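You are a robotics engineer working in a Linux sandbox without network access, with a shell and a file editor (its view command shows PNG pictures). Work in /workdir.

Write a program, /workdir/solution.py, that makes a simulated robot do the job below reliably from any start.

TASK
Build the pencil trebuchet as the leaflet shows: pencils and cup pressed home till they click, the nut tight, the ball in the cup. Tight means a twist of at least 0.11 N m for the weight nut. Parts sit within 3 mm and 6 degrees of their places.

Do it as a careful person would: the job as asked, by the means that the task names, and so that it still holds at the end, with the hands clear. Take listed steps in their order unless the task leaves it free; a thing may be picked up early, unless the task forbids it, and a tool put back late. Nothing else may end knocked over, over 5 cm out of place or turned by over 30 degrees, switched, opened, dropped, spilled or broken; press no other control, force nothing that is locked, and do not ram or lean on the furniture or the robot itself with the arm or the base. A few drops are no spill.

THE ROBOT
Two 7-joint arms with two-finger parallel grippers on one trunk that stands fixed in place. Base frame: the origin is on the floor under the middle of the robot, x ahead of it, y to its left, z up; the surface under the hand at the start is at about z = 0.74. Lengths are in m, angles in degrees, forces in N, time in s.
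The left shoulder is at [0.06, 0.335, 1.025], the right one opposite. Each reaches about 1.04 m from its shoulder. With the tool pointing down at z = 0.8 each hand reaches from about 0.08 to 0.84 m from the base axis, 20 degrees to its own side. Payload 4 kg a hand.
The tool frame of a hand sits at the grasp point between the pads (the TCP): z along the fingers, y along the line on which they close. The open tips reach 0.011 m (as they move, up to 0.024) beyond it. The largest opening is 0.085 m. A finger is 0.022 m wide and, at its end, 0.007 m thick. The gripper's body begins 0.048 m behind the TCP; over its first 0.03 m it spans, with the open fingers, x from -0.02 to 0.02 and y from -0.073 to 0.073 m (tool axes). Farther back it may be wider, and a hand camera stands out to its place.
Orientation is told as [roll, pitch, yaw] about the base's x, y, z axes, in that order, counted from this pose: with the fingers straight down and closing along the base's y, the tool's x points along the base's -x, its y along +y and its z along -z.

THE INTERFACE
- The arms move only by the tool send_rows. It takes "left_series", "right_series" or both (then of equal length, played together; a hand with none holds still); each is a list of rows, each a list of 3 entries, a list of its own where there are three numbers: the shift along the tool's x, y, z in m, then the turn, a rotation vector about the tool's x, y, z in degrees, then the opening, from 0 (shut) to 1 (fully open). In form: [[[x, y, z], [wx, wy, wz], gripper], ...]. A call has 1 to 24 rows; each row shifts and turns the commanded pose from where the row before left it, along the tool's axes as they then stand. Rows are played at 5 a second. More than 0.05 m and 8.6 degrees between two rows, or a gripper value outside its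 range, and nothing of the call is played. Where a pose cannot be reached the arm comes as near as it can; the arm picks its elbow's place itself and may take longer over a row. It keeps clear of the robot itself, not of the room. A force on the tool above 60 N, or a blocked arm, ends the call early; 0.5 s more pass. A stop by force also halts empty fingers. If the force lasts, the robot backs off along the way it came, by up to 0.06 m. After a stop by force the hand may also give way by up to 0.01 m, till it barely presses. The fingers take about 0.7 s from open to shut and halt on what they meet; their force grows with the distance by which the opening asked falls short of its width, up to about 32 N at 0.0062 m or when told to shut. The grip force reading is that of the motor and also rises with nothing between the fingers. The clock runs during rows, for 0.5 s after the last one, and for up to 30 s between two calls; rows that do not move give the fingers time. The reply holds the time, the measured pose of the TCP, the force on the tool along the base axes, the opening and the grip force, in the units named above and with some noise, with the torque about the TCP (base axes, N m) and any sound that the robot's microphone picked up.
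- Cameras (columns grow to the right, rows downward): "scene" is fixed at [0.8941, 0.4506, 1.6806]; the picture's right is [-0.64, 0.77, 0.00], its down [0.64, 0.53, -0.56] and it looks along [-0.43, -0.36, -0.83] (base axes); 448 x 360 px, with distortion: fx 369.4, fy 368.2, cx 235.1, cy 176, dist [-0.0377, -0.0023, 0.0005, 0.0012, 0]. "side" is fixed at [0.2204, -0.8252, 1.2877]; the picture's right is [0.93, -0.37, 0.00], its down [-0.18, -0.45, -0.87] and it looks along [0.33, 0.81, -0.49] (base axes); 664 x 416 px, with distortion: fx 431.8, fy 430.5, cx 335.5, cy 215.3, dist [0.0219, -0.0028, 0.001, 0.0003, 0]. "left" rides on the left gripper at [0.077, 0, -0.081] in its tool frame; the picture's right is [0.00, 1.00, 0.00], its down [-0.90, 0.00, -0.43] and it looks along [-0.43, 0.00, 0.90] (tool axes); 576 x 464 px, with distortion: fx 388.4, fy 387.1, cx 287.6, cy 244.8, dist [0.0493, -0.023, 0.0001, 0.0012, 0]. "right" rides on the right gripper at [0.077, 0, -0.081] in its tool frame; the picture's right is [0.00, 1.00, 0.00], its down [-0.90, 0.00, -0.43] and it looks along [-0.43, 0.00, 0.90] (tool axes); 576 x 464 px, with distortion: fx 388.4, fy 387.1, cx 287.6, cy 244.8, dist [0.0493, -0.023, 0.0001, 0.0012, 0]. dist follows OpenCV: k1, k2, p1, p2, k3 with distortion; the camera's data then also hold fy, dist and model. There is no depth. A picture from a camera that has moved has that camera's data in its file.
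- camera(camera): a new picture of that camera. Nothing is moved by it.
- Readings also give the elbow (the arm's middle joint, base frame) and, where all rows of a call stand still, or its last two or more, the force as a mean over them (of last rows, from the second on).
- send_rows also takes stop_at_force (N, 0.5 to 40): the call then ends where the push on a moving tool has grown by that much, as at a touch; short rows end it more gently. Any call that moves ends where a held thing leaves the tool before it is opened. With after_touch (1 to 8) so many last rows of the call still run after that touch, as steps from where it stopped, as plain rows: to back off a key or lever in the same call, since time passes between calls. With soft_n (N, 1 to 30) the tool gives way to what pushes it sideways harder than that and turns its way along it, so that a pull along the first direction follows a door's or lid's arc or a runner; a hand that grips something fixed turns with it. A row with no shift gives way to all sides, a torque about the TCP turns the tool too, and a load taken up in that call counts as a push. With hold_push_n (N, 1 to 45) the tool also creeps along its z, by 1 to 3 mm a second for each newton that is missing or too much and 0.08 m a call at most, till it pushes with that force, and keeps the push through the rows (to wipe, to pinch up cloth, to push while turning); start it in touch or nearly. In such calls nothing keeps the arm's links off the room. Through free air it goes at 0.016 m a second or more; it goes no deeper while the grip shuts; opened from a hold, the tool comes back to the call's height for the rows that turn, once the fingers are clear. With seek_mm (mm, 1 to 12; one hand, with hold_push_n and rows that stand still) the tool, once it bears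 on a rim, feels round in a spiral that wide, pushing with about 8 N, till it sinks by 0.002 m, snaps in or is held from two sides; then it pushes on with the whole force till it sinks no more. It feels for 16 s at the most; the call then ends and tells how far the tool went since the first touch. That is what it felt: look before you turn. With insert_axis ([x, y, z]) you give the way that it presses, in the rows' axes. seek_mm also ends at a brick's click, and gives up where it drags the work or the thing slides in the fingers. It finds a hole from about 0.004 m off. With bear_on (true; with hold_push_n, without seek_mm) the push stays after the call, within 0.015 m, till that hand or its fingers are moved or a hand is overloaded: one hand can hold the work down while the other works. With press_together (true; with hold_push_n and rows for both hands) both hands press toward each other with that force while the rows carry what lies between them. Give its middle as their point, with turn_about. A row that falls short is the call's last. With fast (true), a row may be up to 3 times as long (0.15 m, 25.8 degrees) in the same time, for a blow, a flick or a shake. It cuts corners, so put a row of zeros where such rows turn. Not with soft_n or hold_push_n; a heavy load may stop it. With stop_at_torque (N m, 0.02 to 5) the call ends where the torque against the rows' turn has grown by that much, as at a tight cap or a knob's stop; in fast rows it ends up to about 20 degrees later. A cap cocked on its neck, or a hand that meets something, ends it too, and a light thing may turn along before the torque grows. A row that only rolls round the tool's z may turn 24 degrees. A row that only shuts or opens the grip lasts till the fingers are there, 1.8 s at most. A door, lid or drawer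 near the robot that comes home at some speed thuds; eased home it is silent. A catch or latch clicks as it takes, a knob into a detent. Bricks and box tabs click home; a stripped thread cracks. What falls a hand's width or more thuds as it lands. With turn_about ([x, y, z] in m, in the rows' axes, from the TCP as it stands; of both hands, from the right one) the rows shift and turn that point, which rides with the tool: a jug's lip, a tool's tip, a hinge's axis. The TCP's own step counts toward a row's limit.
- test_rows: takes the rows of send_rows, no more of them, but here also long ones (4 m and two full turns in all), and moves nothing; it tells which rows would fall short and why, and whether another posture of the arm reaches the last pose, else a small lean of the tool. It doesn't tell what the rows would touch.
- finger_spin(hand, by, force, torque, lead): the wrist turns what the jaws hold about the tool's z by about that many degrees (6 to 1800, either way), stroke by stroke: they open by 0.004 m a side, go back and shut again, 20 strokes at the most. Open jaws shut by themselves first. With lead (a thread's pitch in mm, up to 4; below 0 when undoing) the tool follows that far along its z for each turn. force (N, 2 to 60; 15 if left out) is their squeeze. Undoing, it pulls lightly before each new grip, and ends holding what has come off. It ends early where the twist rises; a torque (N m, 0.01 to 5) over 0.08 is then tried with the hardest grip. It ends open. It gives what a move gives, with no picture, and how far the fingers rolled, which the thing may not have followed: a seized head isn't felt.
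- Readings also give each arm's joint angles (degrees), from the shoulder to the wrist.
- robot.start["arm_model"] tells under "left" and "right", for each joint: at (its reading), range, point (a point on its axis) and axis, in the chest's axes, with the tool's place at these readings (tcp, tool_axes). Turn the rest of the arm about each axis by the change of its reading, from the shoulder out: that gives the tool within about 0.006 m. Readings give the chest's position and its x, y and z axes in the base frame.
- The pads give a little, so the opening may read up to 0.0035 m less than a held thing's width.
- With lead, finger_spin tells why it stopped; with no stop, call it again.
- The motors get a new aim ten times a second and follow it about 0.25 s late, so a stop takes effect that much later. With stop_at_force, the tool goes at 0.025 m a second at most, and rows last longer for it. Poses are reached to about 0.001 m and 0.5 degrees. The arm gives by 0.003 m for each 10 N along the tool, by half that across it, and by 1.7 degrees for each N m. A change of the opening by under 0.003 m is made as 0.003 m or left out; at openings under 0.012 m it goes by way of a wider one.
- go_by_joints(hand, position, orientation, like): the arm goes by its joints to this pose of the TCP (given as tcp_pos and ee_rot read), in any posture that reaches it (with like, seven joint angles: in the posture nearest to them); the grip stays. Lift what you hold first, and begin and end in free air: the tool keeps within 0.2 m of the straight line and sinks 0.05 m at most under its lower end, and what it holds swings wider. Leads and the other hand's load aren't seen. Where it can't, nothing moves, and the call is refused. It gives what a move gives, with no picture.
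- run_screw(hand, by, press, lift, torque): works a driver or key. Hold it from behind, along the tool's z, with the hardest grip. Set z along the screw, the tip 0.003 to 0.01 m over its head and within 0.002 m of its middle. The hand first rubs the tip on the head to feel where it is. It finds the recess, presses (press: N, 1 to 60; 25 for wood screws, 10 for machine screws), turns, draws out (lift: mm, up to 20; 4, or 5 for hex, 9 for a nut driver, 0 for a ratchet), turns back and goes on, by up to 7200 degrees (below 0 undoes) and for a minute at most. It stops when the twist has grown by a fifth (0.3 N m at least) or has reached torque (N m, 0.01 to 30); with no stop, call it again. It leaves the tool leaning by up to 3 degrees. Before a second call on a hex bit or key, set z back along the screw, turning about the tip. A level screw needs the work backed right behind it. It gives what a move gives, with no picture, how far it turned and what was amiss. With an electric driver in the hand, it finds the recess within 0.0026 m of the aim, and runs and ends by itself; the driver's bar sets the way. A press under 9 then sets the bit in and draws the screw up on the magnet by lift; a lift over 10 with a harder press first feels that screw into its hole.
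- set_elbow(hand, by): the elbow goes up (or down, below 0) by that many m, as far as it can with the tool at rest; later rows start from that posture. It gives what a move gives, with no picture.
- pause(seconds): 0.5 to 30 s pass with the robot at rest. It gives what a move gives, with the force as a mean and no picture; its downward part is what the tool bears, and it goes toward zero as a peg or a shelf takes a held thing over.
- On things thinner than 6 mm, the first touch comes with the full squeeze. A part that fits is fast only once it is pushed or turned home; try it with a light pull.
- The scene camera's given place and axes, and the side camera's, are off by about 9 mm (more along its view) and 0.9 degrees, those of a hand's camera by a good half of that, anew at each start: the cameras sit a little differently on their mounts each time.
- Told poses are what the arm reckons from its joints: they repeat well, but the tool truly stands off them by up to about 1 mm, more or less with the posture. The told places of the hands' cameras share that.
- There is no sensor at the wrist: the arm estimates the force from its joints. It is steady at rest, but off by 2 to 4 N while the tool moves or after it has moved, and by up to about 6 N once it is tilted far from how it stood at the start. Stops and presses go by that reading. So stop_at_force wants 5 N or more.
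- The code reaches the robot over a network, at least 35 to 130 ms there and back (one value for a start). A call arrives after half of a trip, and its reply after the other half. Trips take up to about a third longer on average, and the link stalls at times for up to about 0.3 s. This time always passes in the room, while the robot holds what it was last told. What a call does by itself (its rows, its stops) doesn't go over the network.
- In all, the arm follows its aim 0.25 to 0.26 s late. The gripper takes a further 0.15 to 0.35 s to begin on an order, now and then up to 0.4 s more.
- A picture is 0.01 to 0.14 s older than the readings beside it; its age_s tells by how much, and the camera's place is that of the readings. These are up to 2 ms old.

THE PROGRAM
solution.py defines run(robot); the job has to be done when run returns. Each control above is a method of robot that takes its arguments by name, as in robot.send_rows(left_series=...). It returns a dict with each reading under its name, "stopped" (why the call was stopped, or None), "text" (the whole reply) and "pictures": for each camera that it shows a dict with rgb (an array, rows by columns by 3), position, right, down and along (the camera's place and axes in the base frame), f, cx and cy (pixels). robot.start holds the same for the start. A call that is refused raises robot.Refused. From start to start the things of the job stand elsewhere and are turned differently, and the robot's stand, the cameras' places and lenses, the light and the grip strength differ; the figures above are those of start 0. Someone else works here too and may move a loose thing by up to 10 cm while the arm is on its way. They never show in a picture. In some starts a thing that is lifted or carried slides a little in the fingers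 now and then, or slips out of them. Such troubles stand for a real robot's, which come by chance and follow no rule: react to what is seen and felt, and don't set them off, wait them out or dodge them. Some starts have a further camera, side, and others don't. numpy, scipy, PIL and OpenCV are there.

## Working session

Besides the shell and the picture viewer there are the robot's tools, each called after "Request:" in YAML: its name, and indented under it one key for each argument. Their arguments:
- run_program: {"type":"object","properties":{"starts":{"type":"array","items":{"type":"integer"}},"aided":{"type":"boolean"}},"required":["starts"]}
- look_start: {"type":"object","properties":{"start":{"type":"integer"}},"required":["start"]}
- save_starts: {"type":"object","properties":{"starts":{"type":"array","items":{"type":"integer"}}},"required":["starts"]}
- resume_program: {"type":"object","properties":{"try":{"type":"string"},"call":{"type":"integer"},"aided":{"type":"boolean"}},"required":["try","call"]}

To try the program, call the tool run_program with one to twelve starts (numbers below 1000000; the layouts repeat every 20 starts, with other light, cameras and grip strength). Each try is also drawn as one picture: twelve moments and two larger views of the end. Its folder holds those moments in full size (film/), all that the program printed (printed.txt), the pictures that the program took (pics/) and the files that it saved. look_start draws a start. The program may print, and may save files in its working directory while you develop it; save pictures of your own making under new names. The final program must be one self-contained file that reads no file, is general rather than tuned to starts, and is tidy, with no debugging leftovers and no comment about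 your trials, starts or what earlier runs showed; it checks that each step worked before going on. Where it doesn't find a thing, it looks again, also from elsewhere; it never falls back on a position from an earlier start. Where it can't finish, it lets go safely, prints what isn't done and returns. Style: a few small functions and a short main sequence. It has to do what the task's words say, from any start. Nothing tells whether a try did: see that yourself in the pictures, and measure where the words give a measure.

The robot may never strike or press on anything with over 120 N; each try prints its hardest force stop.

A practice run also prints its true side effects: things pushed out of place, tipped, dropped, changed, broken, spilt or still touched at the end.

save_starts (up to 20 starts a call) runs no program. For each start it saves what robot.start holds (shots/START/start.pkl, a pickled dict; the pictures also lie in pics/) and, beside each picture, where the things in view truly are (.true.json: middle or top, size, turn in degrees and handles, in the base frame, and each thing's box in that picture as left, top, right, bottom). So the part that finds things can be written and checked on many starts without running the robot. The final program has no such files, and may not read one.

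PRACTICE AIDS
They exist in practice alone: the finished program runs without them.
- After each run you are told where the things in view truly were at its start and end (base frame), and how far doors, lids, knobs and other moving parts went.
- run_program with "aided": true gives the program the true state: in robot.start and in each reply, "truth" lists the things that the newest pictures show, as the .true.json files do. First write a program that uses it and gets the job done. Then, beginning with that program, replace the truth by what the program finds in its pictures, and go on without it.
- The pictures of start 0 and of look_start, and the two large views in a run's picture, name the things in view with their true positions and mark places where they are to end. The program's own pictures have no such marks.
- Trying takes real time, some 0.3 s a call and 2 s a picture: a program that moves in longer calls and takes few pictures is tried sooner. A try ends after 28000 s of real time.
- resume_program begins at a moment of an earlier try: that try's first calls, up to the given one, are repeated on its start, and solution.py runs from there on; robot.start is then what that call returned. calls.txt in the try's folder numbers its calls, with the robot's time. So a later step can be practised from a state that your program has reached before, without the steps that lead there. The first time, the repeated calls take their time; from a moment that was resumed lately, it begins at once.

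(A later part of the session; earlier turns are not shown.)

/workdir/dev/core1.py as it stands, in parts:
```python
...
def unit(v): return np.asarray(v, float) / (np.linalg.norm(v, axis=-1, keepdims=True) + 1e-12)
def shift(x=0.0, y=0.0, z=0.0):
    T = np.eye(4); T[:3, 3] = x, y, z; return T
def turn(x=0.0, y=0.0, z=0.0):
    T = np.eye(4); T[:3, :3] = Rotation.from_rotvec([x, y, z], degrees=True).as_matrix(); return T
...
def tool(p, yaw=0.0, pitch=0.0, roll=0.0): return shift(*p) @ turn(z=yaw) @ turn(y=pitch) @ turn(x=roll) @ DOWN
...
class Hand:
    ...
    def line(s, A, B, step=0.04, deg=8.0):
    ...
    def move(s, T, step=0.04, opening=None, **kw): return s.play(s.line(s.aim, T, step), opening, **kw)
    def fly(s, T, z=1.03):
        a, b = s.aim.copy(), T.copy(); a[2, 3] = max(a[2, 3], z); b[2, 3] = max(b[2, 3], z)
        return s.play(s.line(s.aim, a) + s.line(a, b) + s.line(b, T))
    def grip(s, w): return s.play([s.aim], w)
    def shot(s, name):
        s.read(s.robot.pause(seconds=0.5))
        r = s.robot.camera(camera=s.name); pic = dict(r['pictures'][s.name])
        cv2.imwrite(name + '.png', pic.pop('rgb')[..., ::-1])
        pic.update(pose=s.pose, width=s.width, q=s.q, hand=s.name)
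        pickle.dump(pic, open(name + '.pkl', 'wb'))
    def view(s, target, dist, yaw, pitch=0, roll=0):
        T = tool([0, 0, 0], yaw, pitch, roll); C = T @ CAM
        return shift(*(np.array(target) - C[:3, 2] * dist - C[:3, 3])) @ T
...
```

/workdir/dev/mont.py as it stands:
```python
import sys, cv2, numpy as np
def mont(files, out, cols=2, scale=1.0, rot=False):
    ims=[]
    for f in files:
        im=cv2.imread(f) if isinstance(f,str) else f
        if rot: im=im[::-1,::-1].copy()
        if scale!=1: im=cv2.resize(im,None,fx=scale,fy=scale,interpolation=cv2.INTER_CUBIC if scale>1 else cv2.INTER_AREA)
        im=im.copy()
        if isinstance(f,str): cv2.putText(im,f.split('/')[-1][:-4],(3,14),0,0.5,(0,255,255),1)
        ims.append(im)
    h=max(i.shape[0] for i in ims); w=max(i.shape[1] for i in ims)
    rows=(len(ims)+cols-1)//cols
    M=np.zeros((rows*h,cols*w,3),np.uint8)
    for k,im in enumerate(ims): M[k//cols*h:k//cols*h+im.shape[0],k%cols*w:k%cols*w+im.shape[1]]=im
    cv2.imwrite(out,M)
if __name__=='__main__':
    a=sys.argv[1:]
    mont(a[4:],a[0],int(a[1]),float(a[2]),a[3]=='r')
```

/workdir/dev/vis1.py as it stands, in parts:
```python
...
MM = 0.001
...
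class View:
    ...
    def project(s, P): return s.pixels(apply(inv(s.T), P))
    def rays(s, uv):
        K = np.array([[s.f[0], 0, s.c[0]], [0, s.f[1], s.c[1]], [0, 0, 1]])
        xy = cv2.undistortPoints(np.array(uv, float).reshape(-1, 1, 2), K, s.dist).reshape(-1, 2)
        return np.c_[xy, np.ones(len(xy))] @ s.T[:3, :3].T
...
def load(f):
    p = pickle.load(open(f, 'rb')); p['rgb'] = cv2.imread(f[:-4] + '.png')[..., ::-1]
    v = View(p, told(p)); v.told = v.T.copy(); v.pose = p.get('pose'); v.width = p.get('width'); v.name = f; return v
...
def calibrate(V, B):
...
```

View /workdir/pics/m1.png

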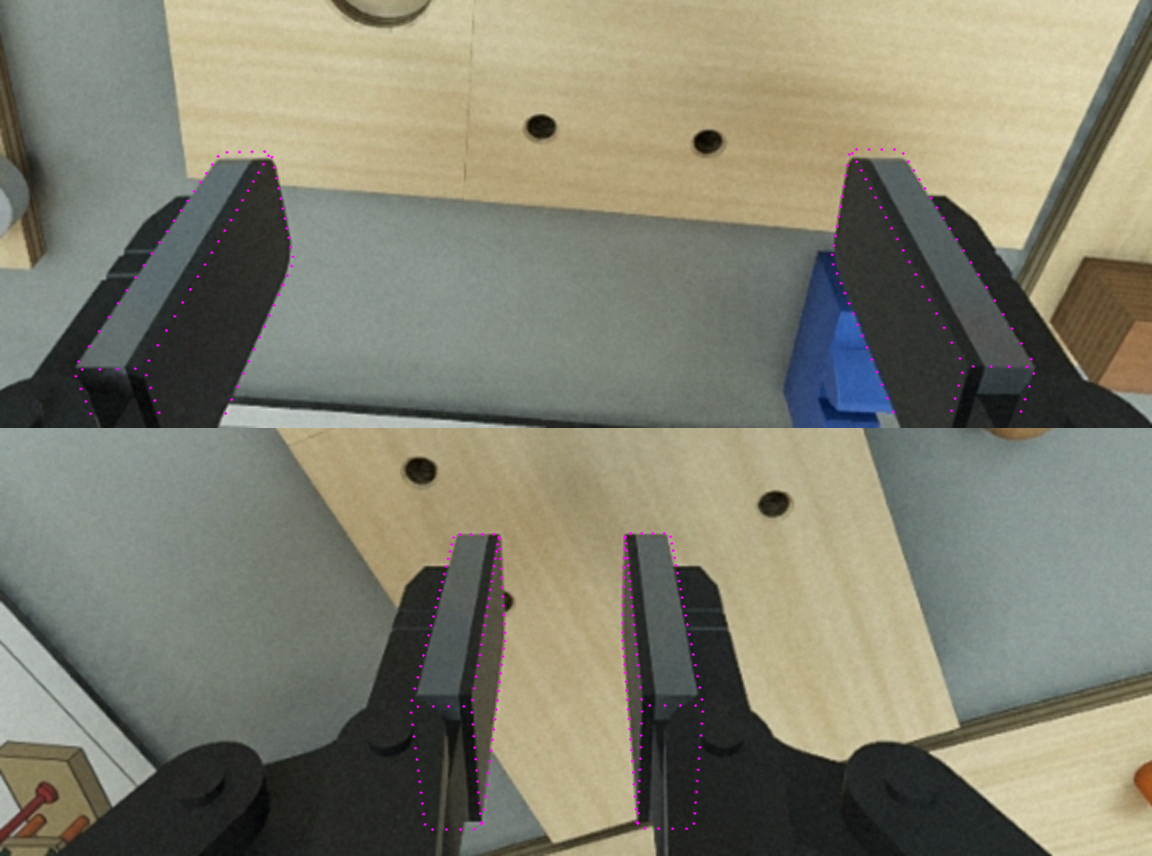

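```bash
cd /workdir; cat dev/core1.py > solution.py; cat >> solution.py <<'EOF'
def tip(w): return (11 + np.sqrt(57.15**2 - (37 - (85 - w * 1000) / 2)**2) - 43.55) / 1000
def run(robot):
    L, R = Hand(robot, 'left'), Hand(robot, 'right')
    parkL, parkR = tool([0.3, 0.5, 1.1], 90), tool([0.3, -0.5, 1.1], -90)
    def views(h, name, c, specs):
        for k, (d, yaw, pitch) in enumerate(specs):
            h.fly(h.view(c, d, yaw, pitch), 1.0); h.shot(f'{name}_{h.name}_{k}')
    R.fly(parkR)
    views(L, 'block', [0.652, 0.129, 0.759], [(0.16, 0, 0), (0.16, 270, 0), (0.17, 90, -35), (0.17, 0, -35)])
    views(L, 'grip', [0.34, 0.142, 0.757], [(0.15, 0, 0), (0.15, 180, 0), (0.17, 90, -35)])
    views(L, 'brace', [0.46, 0.328, 0.762], [(0.2, 90, 0), (0.2, 180, 0), (0.2, 270, 0), (0.2, 90, -30), (0.36, 180, 15), (0.36, 270, 15)])
    views(L, 'pencils', [0.615, 0.33, 0.84], [(0.25, 30, -20), (0.25, 90, -20), (0.25, 270, -20)])
    views(L, 'ptop', [0.615, 0.33, 0.92], [(0.15, 30, -20), (0.15, 90, -20), (0.15, 270, -20)])
    L.fly(parkL)
    views(R, 'armW', [0.56, -0.193, 0.79], [(0.18, -20, 0), (0.18, -180, 0), (0.18, -90, 0), (0.2, -90, -40)])
    views(R, 'armC', [0.41, -0.193, 0.77], [(0.16, -30, 0), (0.16, -270, 0), (0.2, -90, -40), (0.2, -270, -40)])
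    views(R, 'arm', [0.5, -0.23, 0.77], [(0.36, -180, 15), (0.36, -90, 0), (0.36, -270, 0)])
    views(R, 'prop', [0.61, -0.323, 0.85], [(0.27, -30, -20), (0.27, -90, -20), (0.27, -270, -20)])
    views(R, 'nut', [0.575, -0.468, 0.747], [(0.15, -90, 0), (0.15, -270, 0), (0.17, -45, -35)])
    views(R, 'cup', [0.766, -0.295, 0.747], [(0.15, -90, 0), (0.15, -320, 0), (0.17, -270, -35)])
    views(R, 'weight', [0.403, -0.407, 0.745], [(0.15, -90, 0), (0.15, -270, 0), (0.17, -270, -35)])
    def show(h, o, name, p, yaw, w, top):
        # p: where the finger tips go
        sg = 1 if h is L else -1
        T = tool(np.array(p) + [0, 0, tip(w)], yaw)
        h.grip(w + 0.016); h.fly(T); h.shot(f'{name}_pre'); h.grip(0); print(name, h.width, h.reply[h.name + '_grasp_force'])
        h.fly(tool([0.5, 0.04 * sg, top], yaw), 1.05); h.shot(f'{name}_own')
        c = np.array([0.5, 0.04 * sg, 1.0])
        for k, pitch in enumerate((-65, -100)):
            o.move(o.view(c, 0.2, 90 * sg, pitch)); o.shot(f'{name}_under{k}')
        o.move(o.view(c, 0.38, 90 * sg, -65)); o.move(shift(z=0.08) @ o.aim); o.shot(f'{name}_far')
        h.fly(T, 1.05); h.grip(w + 0.016); h.move(shift(z=0.1) @ T)
    R.fly(parkR, 1.1); R.move(R.view([0.5, 0.04, 1.08], 0.38, 90, -65))
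    show(L, R, 'hblock', [0.652, 0.129, 0.75], 4, 0.018, 1.035)
    show(L, R, 'hpencil', [0.615, 0.280, 0.90], 90, 0.007, 1.17)
    show(L, R, 'hgrip', [0.34, 0.142, 0.76], 90, 0.016, 1.035)
    L.fly(parkL, 1.1); R.move(parkR); L.move(L.view([0.5, -0.04, 1.08], 0.38, -90, -65))
    show(R, L, 'hnut', [0.575, -0.468, 0.746], -90, 0.026, 1.03)
    show(R, L, 'hcup', [0.766, -0.295, 0.748], -180, 0.03, 1.03)
    show(R, L, 'hprop', [0.61, -0.323, 0.90], -90, 0.016, 1.17)
EOF
```

```text
(no output)
```

Request:
run_program:
  starts: [0]
  aided: true

```text
start 0: the program ran to its end; ended at 481 s after 280 calls; force stops 0; side effects: none; picture: runs/009_start0/film.png
truly, at the start (base frame, m): trebuchet base middle [0.521, 0.041, 0.751], turned -89.0 degrees; pencil grip middle [0.389, 0.226, 0.766], turned -56.0 degrees; pencil grip middle [0.34, 0.142, 0.757], turned 161.0 degrees; pencil grip middle [0.316, 0.202, 0.757], turned 176.0 degrees; pencil grip middle [0.48, 0.437, 0.757], turned 170.0 degrees; cross brace middle [0.488, 0.328, 0.762], turned 0.0 degrees; bearing block middle [0.652, 0.129, 0.759], turned 4.0 degrees; cross brace middle [0.433, 0.328, 0.762], turned 0.0 degrees; bearing block middle [0.398, -0.06, 0.759], turned 68.0 degrees; red prop middle [0.61, -0.323, 0.835], turned -90.0 degrees; throwing arm middle [0.496, -0.193, 0.79], turned 0.0 degrees; steel weight middle [0.403, -0.407, 0.744], turned 69.0 degrees; steel weight middle [0.615, -0.155, 0.753], turned 89.0 degrees; steel weight middle [0.329, -0.051, 0.744], turned -77.0 degrees; cork ball middle [0.41, 0.063, 0.751], turned 79.0 degrees; green pencil middle [0.615, 0.376, 0.838], turned -90.0 degrees
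truly, at the end (base frame, m): trebuchet base middle [0.521, 0.041, 0.751], turned -89.0 degrees; pencil grip middle [0.389, 0.226, 0.766], turned -56.0 degrees; pencil grip middle [0.339, 0.142, 0.757], turned 162.0 degrees; pencil grip middle [0.316, 0.202, 0.757], turned 176.0 degrees; pencil grip middle [0.48, 0.437, 0.757], turned 170.0 degrees; cross brace middle [0.488, 0.328, 0.762], turned 0.0 degrees; bearing block middle [0.653, 0.128, 0.759], turned 4.0 degrees; cross brace middle [0.433, 0.328, 0.762], turned 0.0 degrees; bearing block middle [0.398, -0.06, 0.759], turned 68.0 degrees; red prop middle [0.61, -0.323, 0.835], turned -90.0 degrees; throwing arm middle [0.496, -0.193, 0.79], turned 0.0 degrees; steel weight middle [0.403, -0.407, 0.744], turned 69.0 degrees; steel weight middle [0.615, -0.155, 0.753], turned 89.0 degrees; steel weight middle [0.329, -0.051, 0.744], turned -77.0 degrees; cork ball middle [0.41, 0.063, 0.751], turned 79.0 degrees; green pencil middle [0.615, 0.376, 0.838], turned -90.0 degrees
SHORT left [0.652  0.0959 1.    ] [0.6518 0.1013 1.    ] None ['left hand out of reach, approached as far as the arm can: row 21 (row 21: joint 6 at its end (1 is at the shoulder); short by 0.001 m and 6.0 degrees)']
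SHORT right [ 0.766  -0.3077  0.8015] [ 0.7483 -0.3172  0.9988] None ['right hand out of reach, approached as far as the arm can: row 13 (row 13: joint 4 at its end (1 is at the shoulder); short by 0.02 m and 4.0 degrees)']
SHORT right [ 0.7693 -0.2939  1.    ] [ 0.7499 -0.3124  0.9986] None ['right hand out of reach, approached as far as the arm can: row 6 (row 6: joint 4 at its end (1 is at the shoulder); short by 0.003 m and 8.0 degrees)']
SHORT right [ 0.766  -0.3333  0.8853] [ 0.7507 -0.3171  0.9988] None ['right hand out of reach, approached as far as the arm can: row 6 (row 6: joint 4 at its end (1 is at the shoulder); short by 0.003 m and 8.0 degrees)']
hblock 0.0181 31.7
hpencil 0.0072 31.7
hgrip 0.0108 31.8
hnut 0.026 32.0
SHORT right [ 0.575  -0.468   0.7701] [ 0.5745 -0.4683  1.0374] stopped in row 13 (right hand): the held thing left the tool; the commanded pose is now the measured one []
SHORT right [ 0.766  -0.295   0.7718] [ 0.7248 -0.3322  1.0298] None ['right hand out of reach, approached as far as the arm can: row 14 (row 14: joint 4 at its end (1 is at the shoulder); short by 0.012 m and 4.0 degrees)']
hcup 0.0 25.9
SHORT right [ 0.5  -0.04  1.03] [ 0.7248 -0.3321  1.0312] None ['right hand out of reach, approached as far as the arm can: row 1 (row 1: joint 4 at its end (1 is at the shoulder); short by 0.019 m and 0.0 degrees)']
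SHORT right [ 0.766  -0.295   0.7718] [ 0.7243 -0.3319  1.0329] None ['right hand out of reach, approached as far as the arm can: row 1 (row 1: joint 4 at its end (1 is at the shoulder); short by 0.017 m and 0.0 degrees)']
SHORT right [ 0.61   -0.323   0.9245] [ 0.7634 -0.2949  0.9304] None ['right hand out of reach, approached as far as the arm can: row 2 (row 2: joint 4 at its end (1 is at the shoulder); short by 0.02 m and 0.0 degrees)']
hprop 0.0 24.4
SHORT right [ 0.5  -0.04  1.17] [ 0.7626 -0.2946  0.9399] None ['right hand out of reach, approached as far as the arm can: row 1 (row 1: joint 4 at its end (1 is at the shoulder); short by 0.03 m and 0.0 degrees)']
SHORT right [ 0.61   -0.323   0.9245] [ 0.7605 -0.2947  0.949 ] None ['right hand out of reach, approached as far as the arm can: row 1 (row 1: joint 4 at its end (1 is at the shoulder); short by 0.028 m and 0.0 degrees)']
```

```bash
cd /workdir; R=runs/009_start0; python3 dev/mont.py pics/m1.png 4 0.85 n $R/h{block,pencil,grip,nut}_{own,under0,under1,far}.png; grep -n "" $R/calls.txt | tail -42 | head -12
```

```text
239:239 435.1 s send_rows
240:240 438.8 s send_rows
241:241 439.8 s pause
242:242 439.9 s camera
243:243 441.3 s send_rows
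244:244 442.1 s send_rows
245:245 443.1 s pause
246:246 443.2 s camera
247:247 444.8 s send_rows
248:248 445.9 s pause
249:249 445.9 s camera
250:250 447.5 s send_rows
```

View /workdir/pics/m1.png

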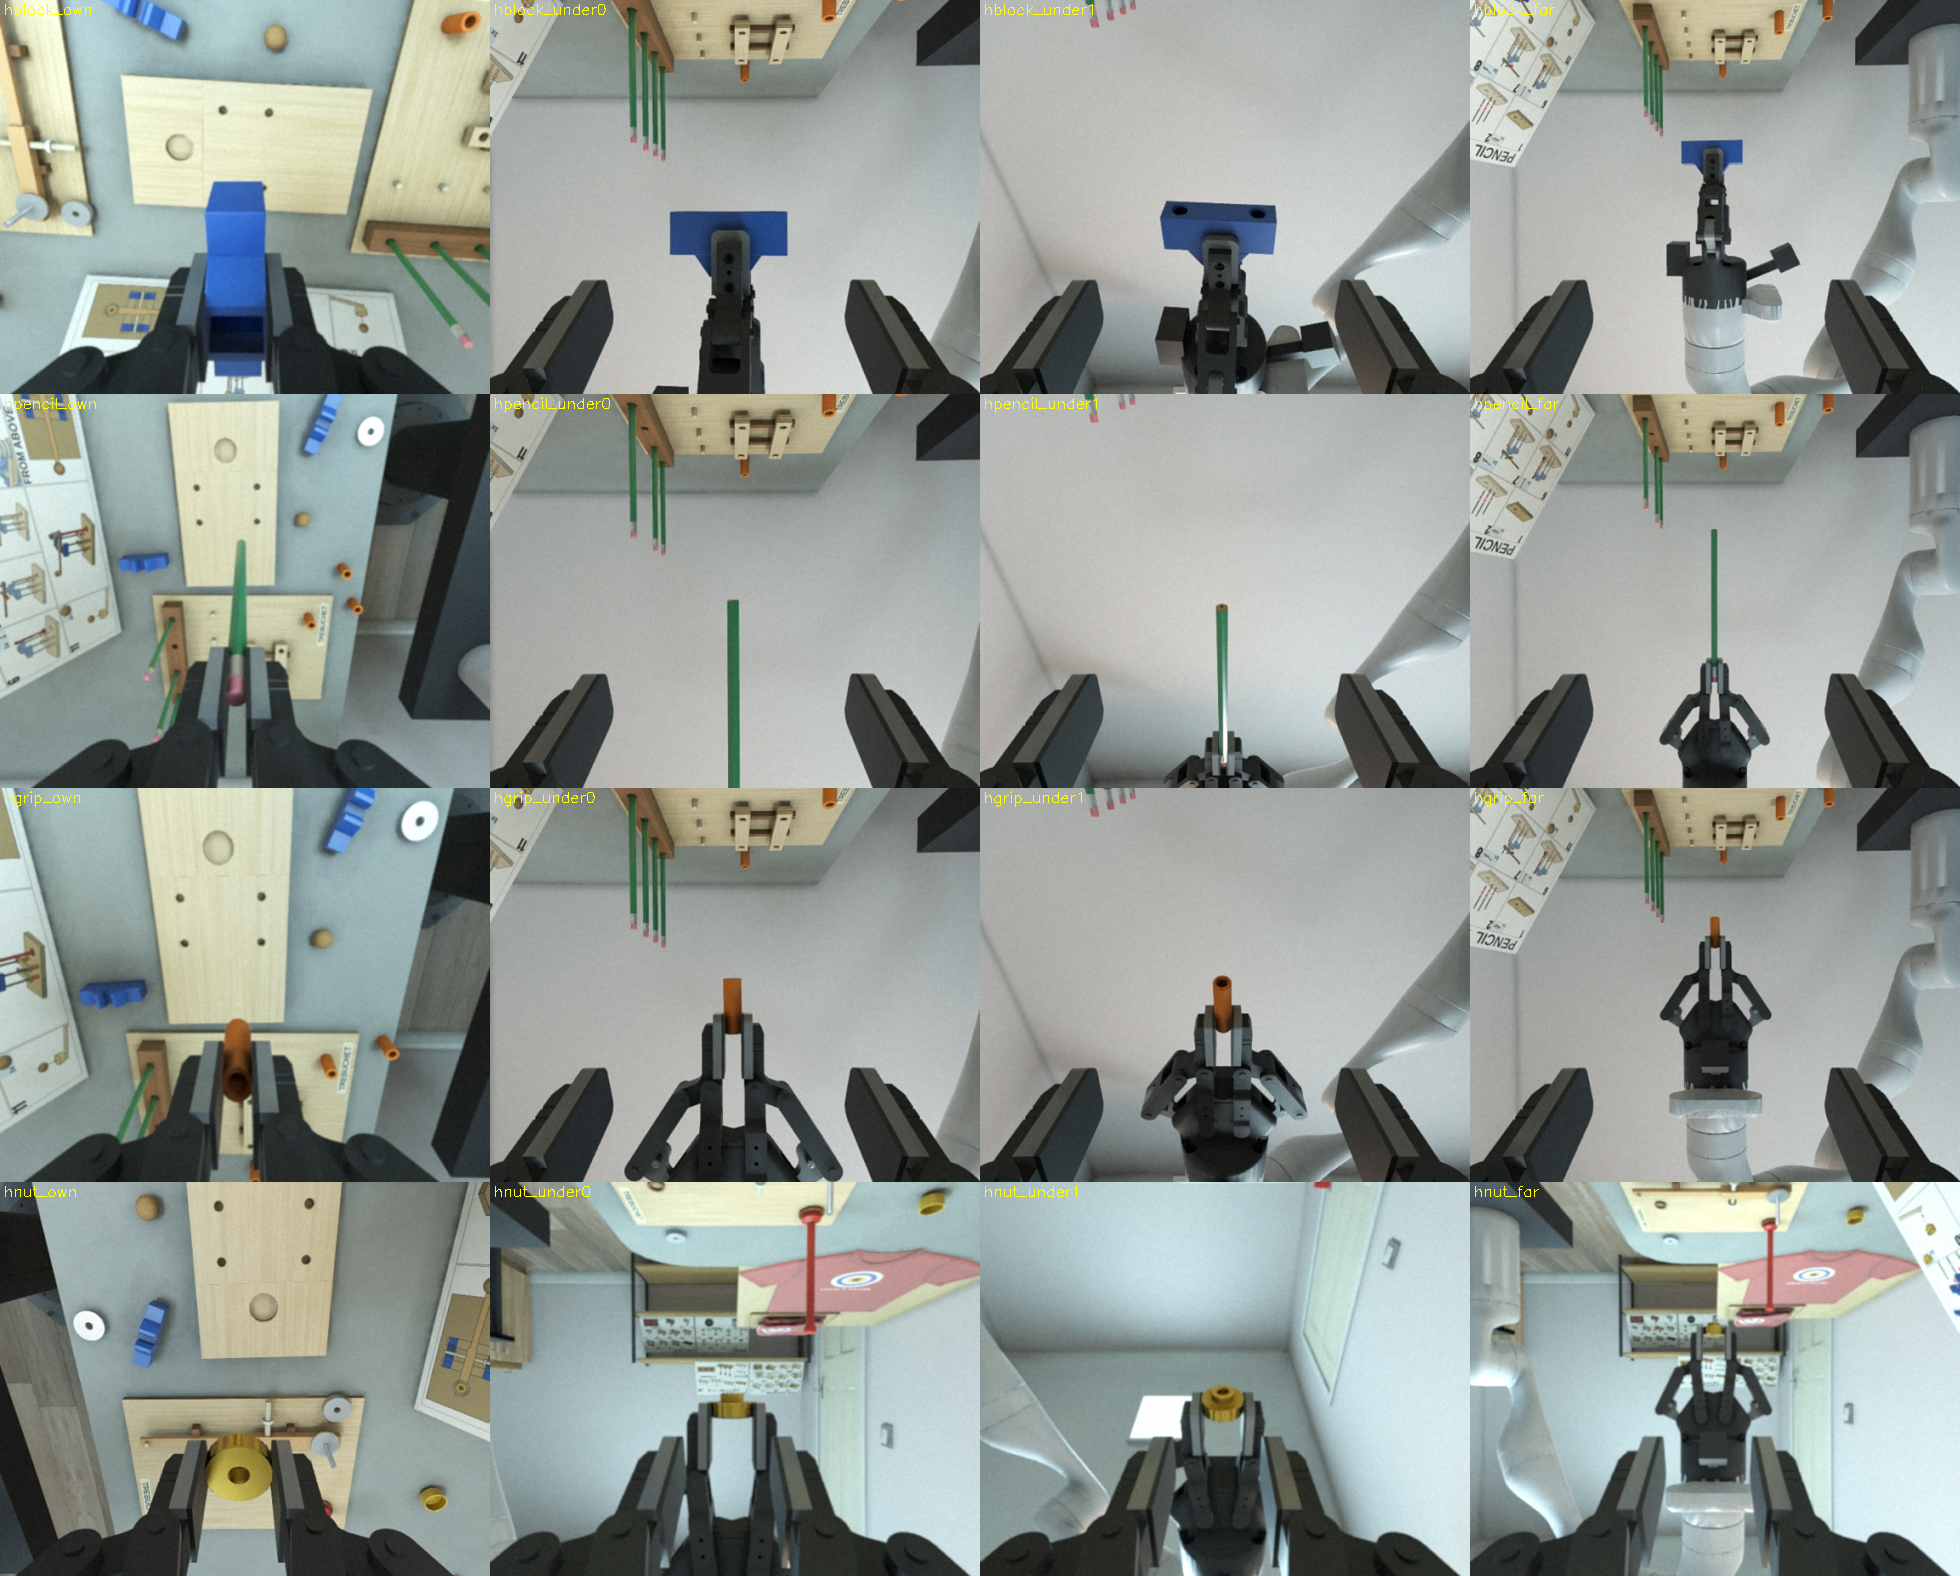

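View /workdir/runs/009_start0/film/11_481s.png

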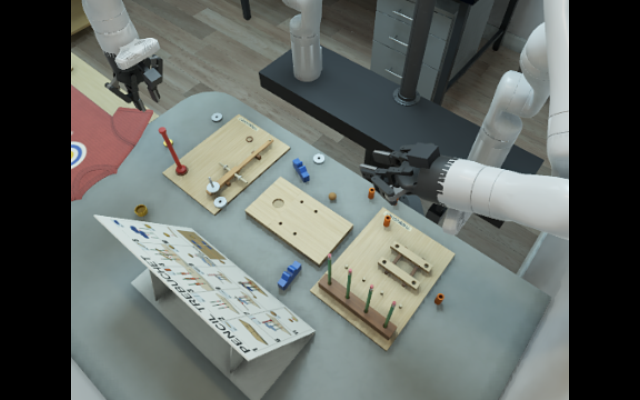

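```bash
cd /workdir; cat >> dev/vis1.py <<'EOF'
import os
def cal0():
    f = '/workdir/dev/cal0.pkl'
    if not os.path.exists(f):
        C = {h: calibrate([load(f) for f in sorted(glob.glob(f'/workdir/runs/008_start0/cal_{h}_*.pkl'))], shift(0.516, 0.041, 0.762) @ shift(0.005, 0, 0) @ turn(z=-89))[0] for h in ('left', 'right')}
        pickle.dump(C, open(f, 'wb'))
    return pickle.load(open(f, 'rb'))
def L0(name, run='009_start0'):
    f = f'/workdir/runs/{run}/{name}.pkl'; v = load(f); v.hand = pickle.load(open(f, 'rb'))['hand']; v.T = v.pose @ cal0()[v.hand]; return v
def rect(v, o, ex, ey, xr, yr, s=8, grid=10, gain=1.0):
    xs = np.arange(xr[0], xr[1], 1 / s); ys = np.arange(yr[1], yr[0], -1 / s)
    P = np.array(o) + xs[None, :, None] * MM * np.array(ex) + ys[:, None, None] * MM * np.array(ey)
    uv = v.project(P.reshape(-1, 3)).reshape(len(ys), len(xs), 2).astype(np.float32)
    im = cv2.remap(np.ascontiguousarray(v.rgb[..., ::-1]), uv[..., 0], uv[..., 1], cv2.INTER_CUBIC)
    im = np.clip(im * gain, 0, 255).astype(np.uint8); g = im.copy()
    for x in range(int(np.ceil(xr[0] / grid)) * grid, int(xr[1]), grid):
        u = int(round((x - xr[0]) * s)); cv2.line(g, (u, 0), (u, len(ys)), (255, 255, 255), 1)
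    for y in range(int(np.ceil(yr[0] / grid)) * grid, int(yr[1]), grid):
        u = int(round((yr[1] - y) * s)); cv2.line(g, (0, u), (len(xs), u), (255, 255, 255), 1)
    im = cv2.addWeighted(im, 0.65, g, 0.35, 0)
    k = max(1, int(np.ceil(38 / (grid * s))))
    for x in range(int(np.ceil(xr[0] / grid / k)) * grid * k, int(xr[1]), grid * k): cv2.putText(im, str(x), (int((x - xr[0]) * s), 12), 0, 0.4, (0, 255, 255))
    for y in range(int(np.ceil(yr[0] / grid / k)) * grid * k, int(yr[1]), grid * k): cv2.putText(im, str(y), (0, int((yr[1] - y) * s)), 0, 0.4, (0, 255, 255))
    return im
def triang(obs):
    A = np.zeros((3, 3)); b = np.zeros(3)
    for v, uv in obs:
        d = unit(v.rays(uv)[0]); M = np.eye(3) - np.outer(d, d); A += M; b += M @ v.T[:3, 3]
    return np.linalg.solve(A, b)
EOF
cat > dev/t_m.py <<'EOF'
from vis1 import *
from mont import mont
X,Y,Z=np.eye(3)
ims=[]
c=[0.5,0.04,1.035]
ims.append(rect(L0('hblock_far'),c,X,Z,(-110,110),(-50,230),3.2,gain=1.5))
ims.append(rect(L0('hgrip_far'),c,X,Z,(-110,110),(-50,230),3.2,gain=1.8))
ims.append(rect(L0('hgrip_under0'),np.array(c)+[0,-0.008,0],X,Z,(-70,70),(-55,90),5,gain=2.2))
mont(ims,'/workdir/pics/m1.png',3)
ims=[]
e=np.array([np.cos(np.radians(4)),np.sin(np.radians(4)),0]);n=np.cross(Z,e)
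ims.append(rect(L0('block_left_2'),np.array([0.652,0.129,0.74])-n*0.009,e,Z,(-45,45),(-5,50),9,5))
ims.append(rect(L0('hblock_under1'),np.array([0.5,0.04,1.035-0.0345]),e,n,(-45,45),(-20,20),9,5,2))
ims.append(rect(L0('armW_right_3'),[0.53,-0.193+0.009,0.74],-X,Z,(-100,40),(0,90),6,5))
ims.append(rect(L0('armC_right_2'),[0.41,-0.193+0.005,0.74],-X,Z,(-90,50),(0,70),6,5))
mont(ims,'/workdir/pics/m2.png',2)
EOF
cd dev; python3 t_m.py
```

```text
(no output)
```

View /workdir/pics/m1.png

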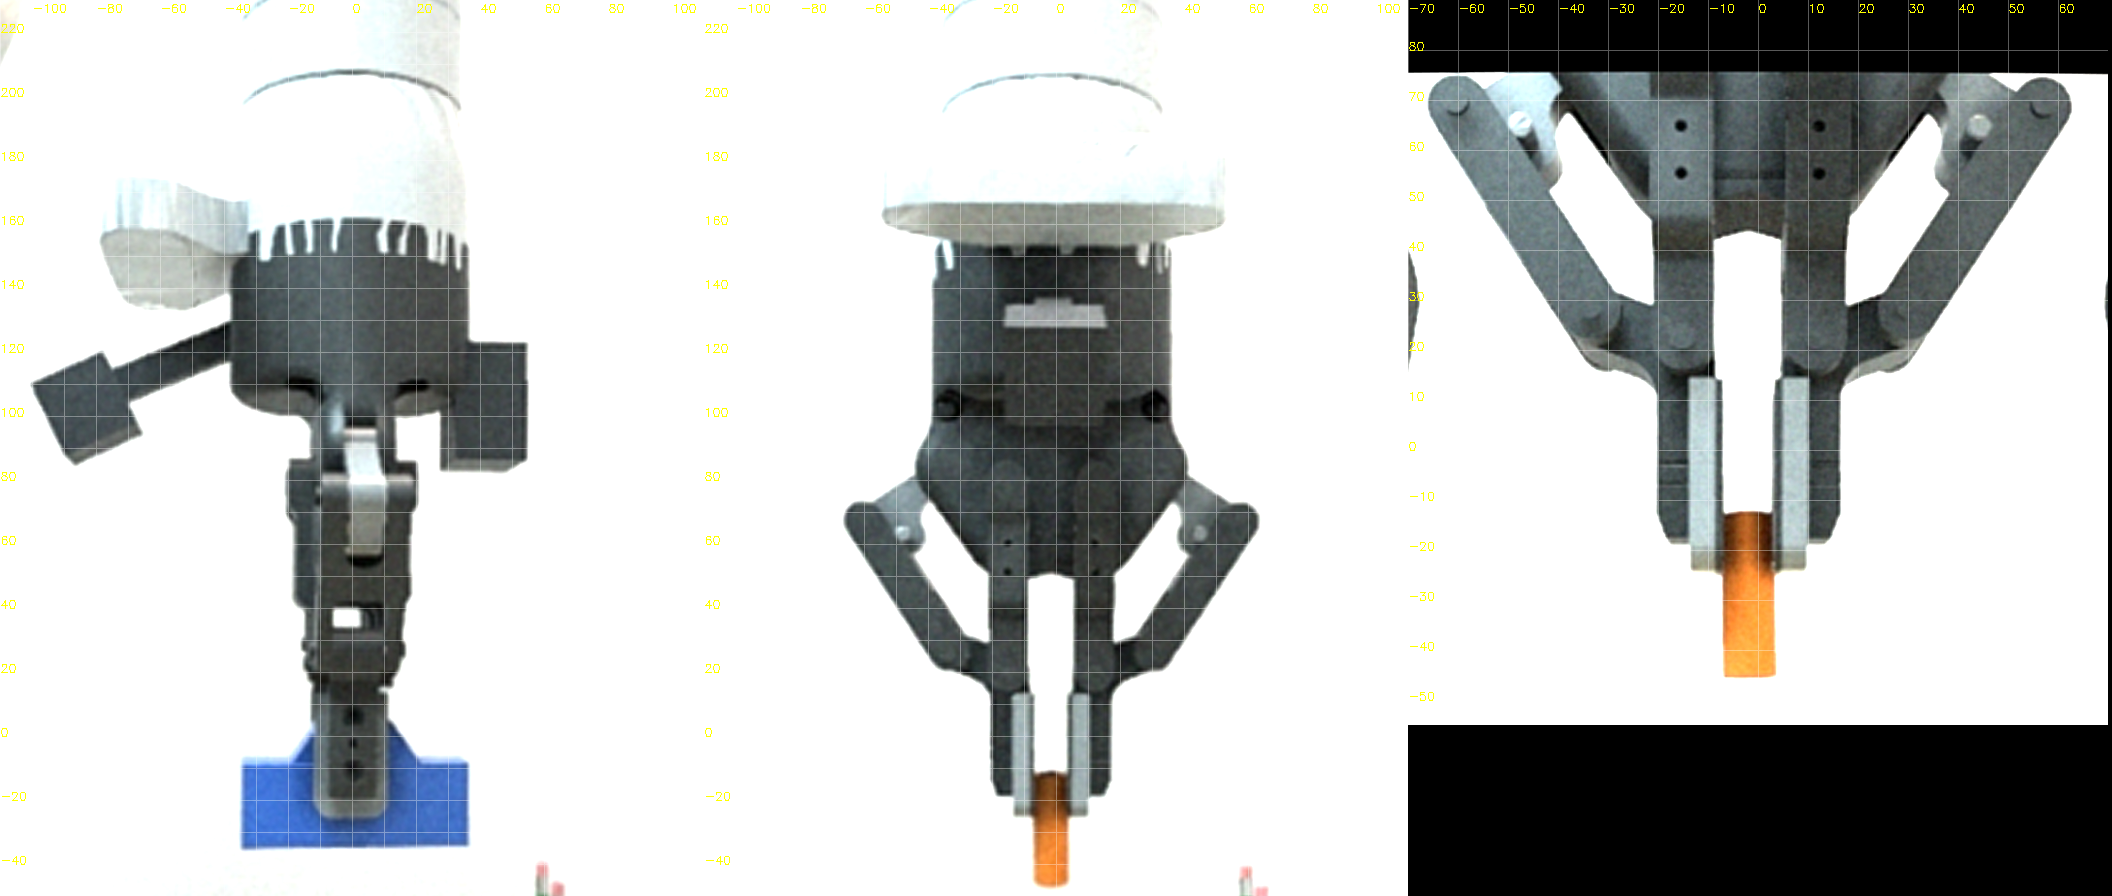

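View /workdir/pics/m2.png

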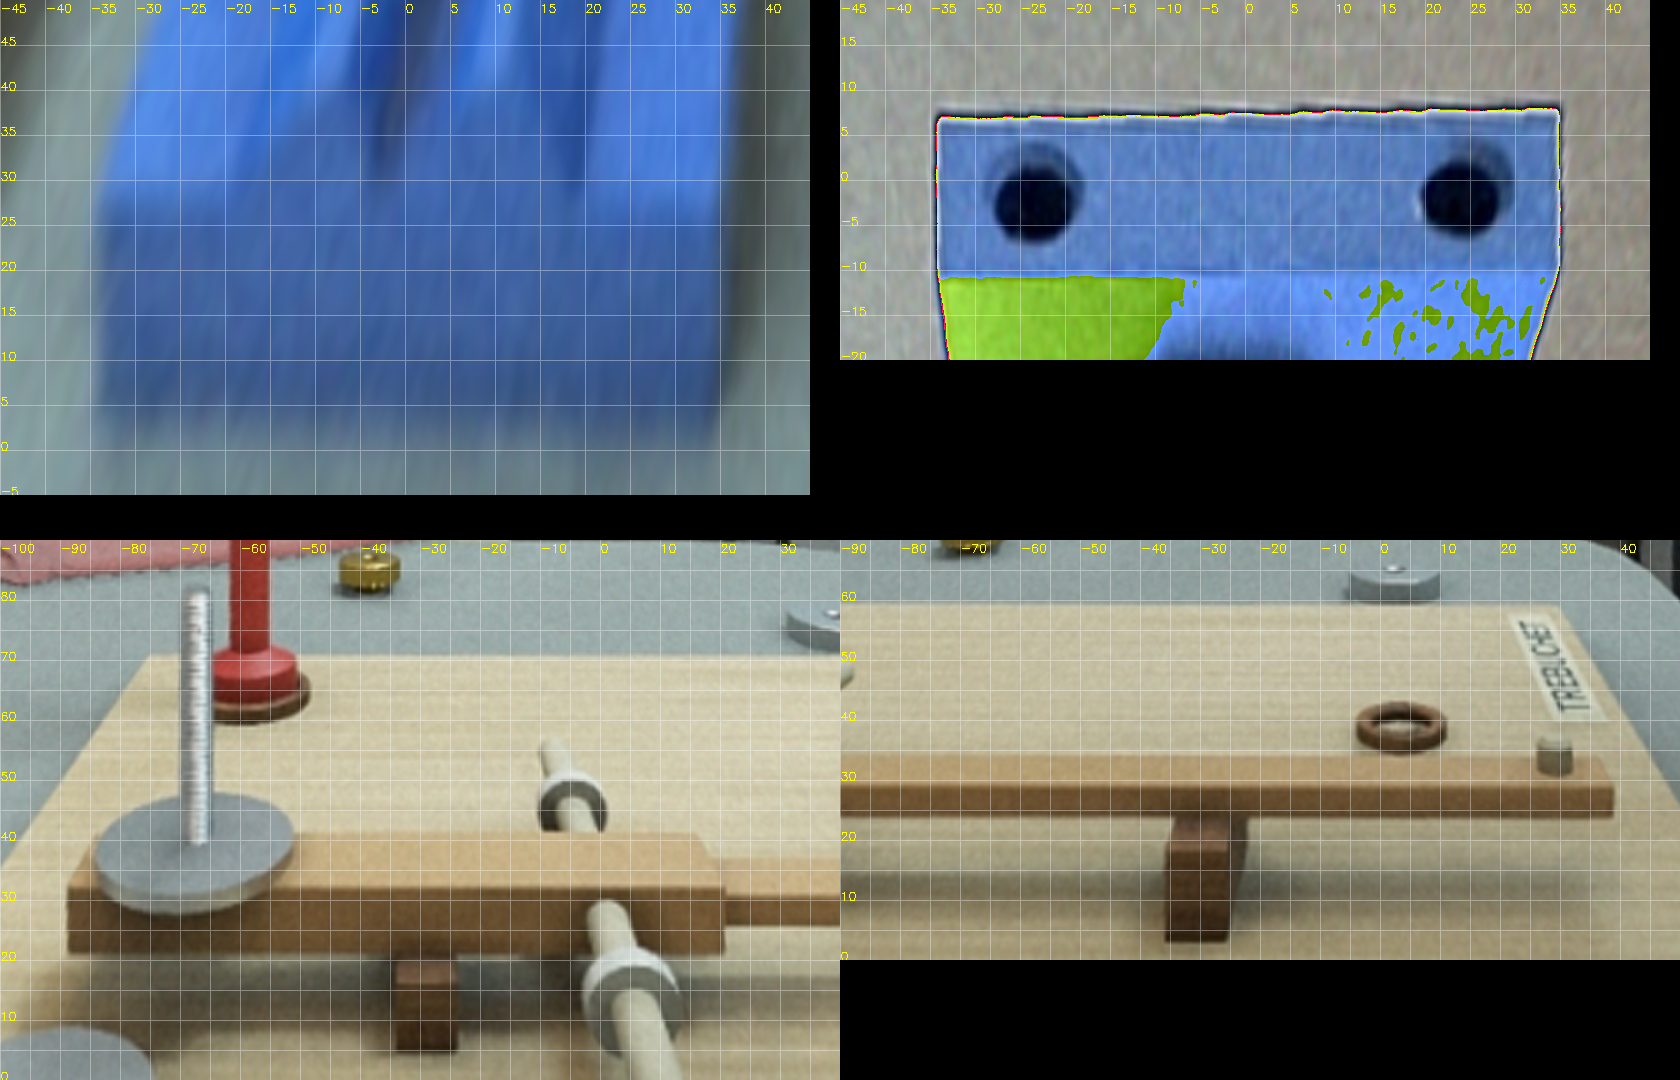

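```bash
cd /workdir; cat > dev/t_m.py <<'EOF'
from vis1 import *
from mont import mont
X,Y,Z=np.eye(3)
ims=[rect(L0('brace_left_4'),[0.5,0.3,0.749],X,Y,(-180,180),(-140,160),2.6,20),rect(L0('arm_right_0'),[0.5,-0.25,0.749],X,Y,(-180,180),(-150,150),2.6,20)]
mont(ims,'/workdir/pics/m1.png',2)
e=np.array([np.cos(np.radians(4)),np.sin(np.radians(4)),0]);n=np.cross(Z,e)
def side(name,c,xr,yr,s,gain=1.0):
    v=L0(name); ex=unit(np.cross(Z,v.T[:3,3]-c)); return rect(v,c,ex,Z,xr,yr,s,5,gain)
ims=[rect(L0('block_left_1'),np.array([0.652,0.129,0.74])+n*0.009,e,Z,(-36,36),(-5,50),7,5),
 side('nut_right_2',[0.575,-0.468,0.74],(-25,25),(-10,30),10),
 side('hnut_under0',[0.5,-0.04,1.03-0.03],(-25,25),(-10,30),10),
 side('cup_right_0',[0.766,-0.295,0.74],(-25,25),(-10,30),10),
 side('weight_right_2',[0.403,-0.407,0.74],(-25,25),(-15,25),10),
 side('ptop_left_0',[0.615,0.325,0.926],(-25,25),(-30,10),10),
 side('prop_right_0',[0.61,-0.323,0.749],(-25,25),(-10,30),10),
 side('prop_right_0',[0.61,-0.323,0.921],(-25,25),(-25,15),10),
 ]
mont(ims,'/workdir/pics/m2.png',4)
EOF
cd dev; python3 t_m.py
```

```text
(no output)
```

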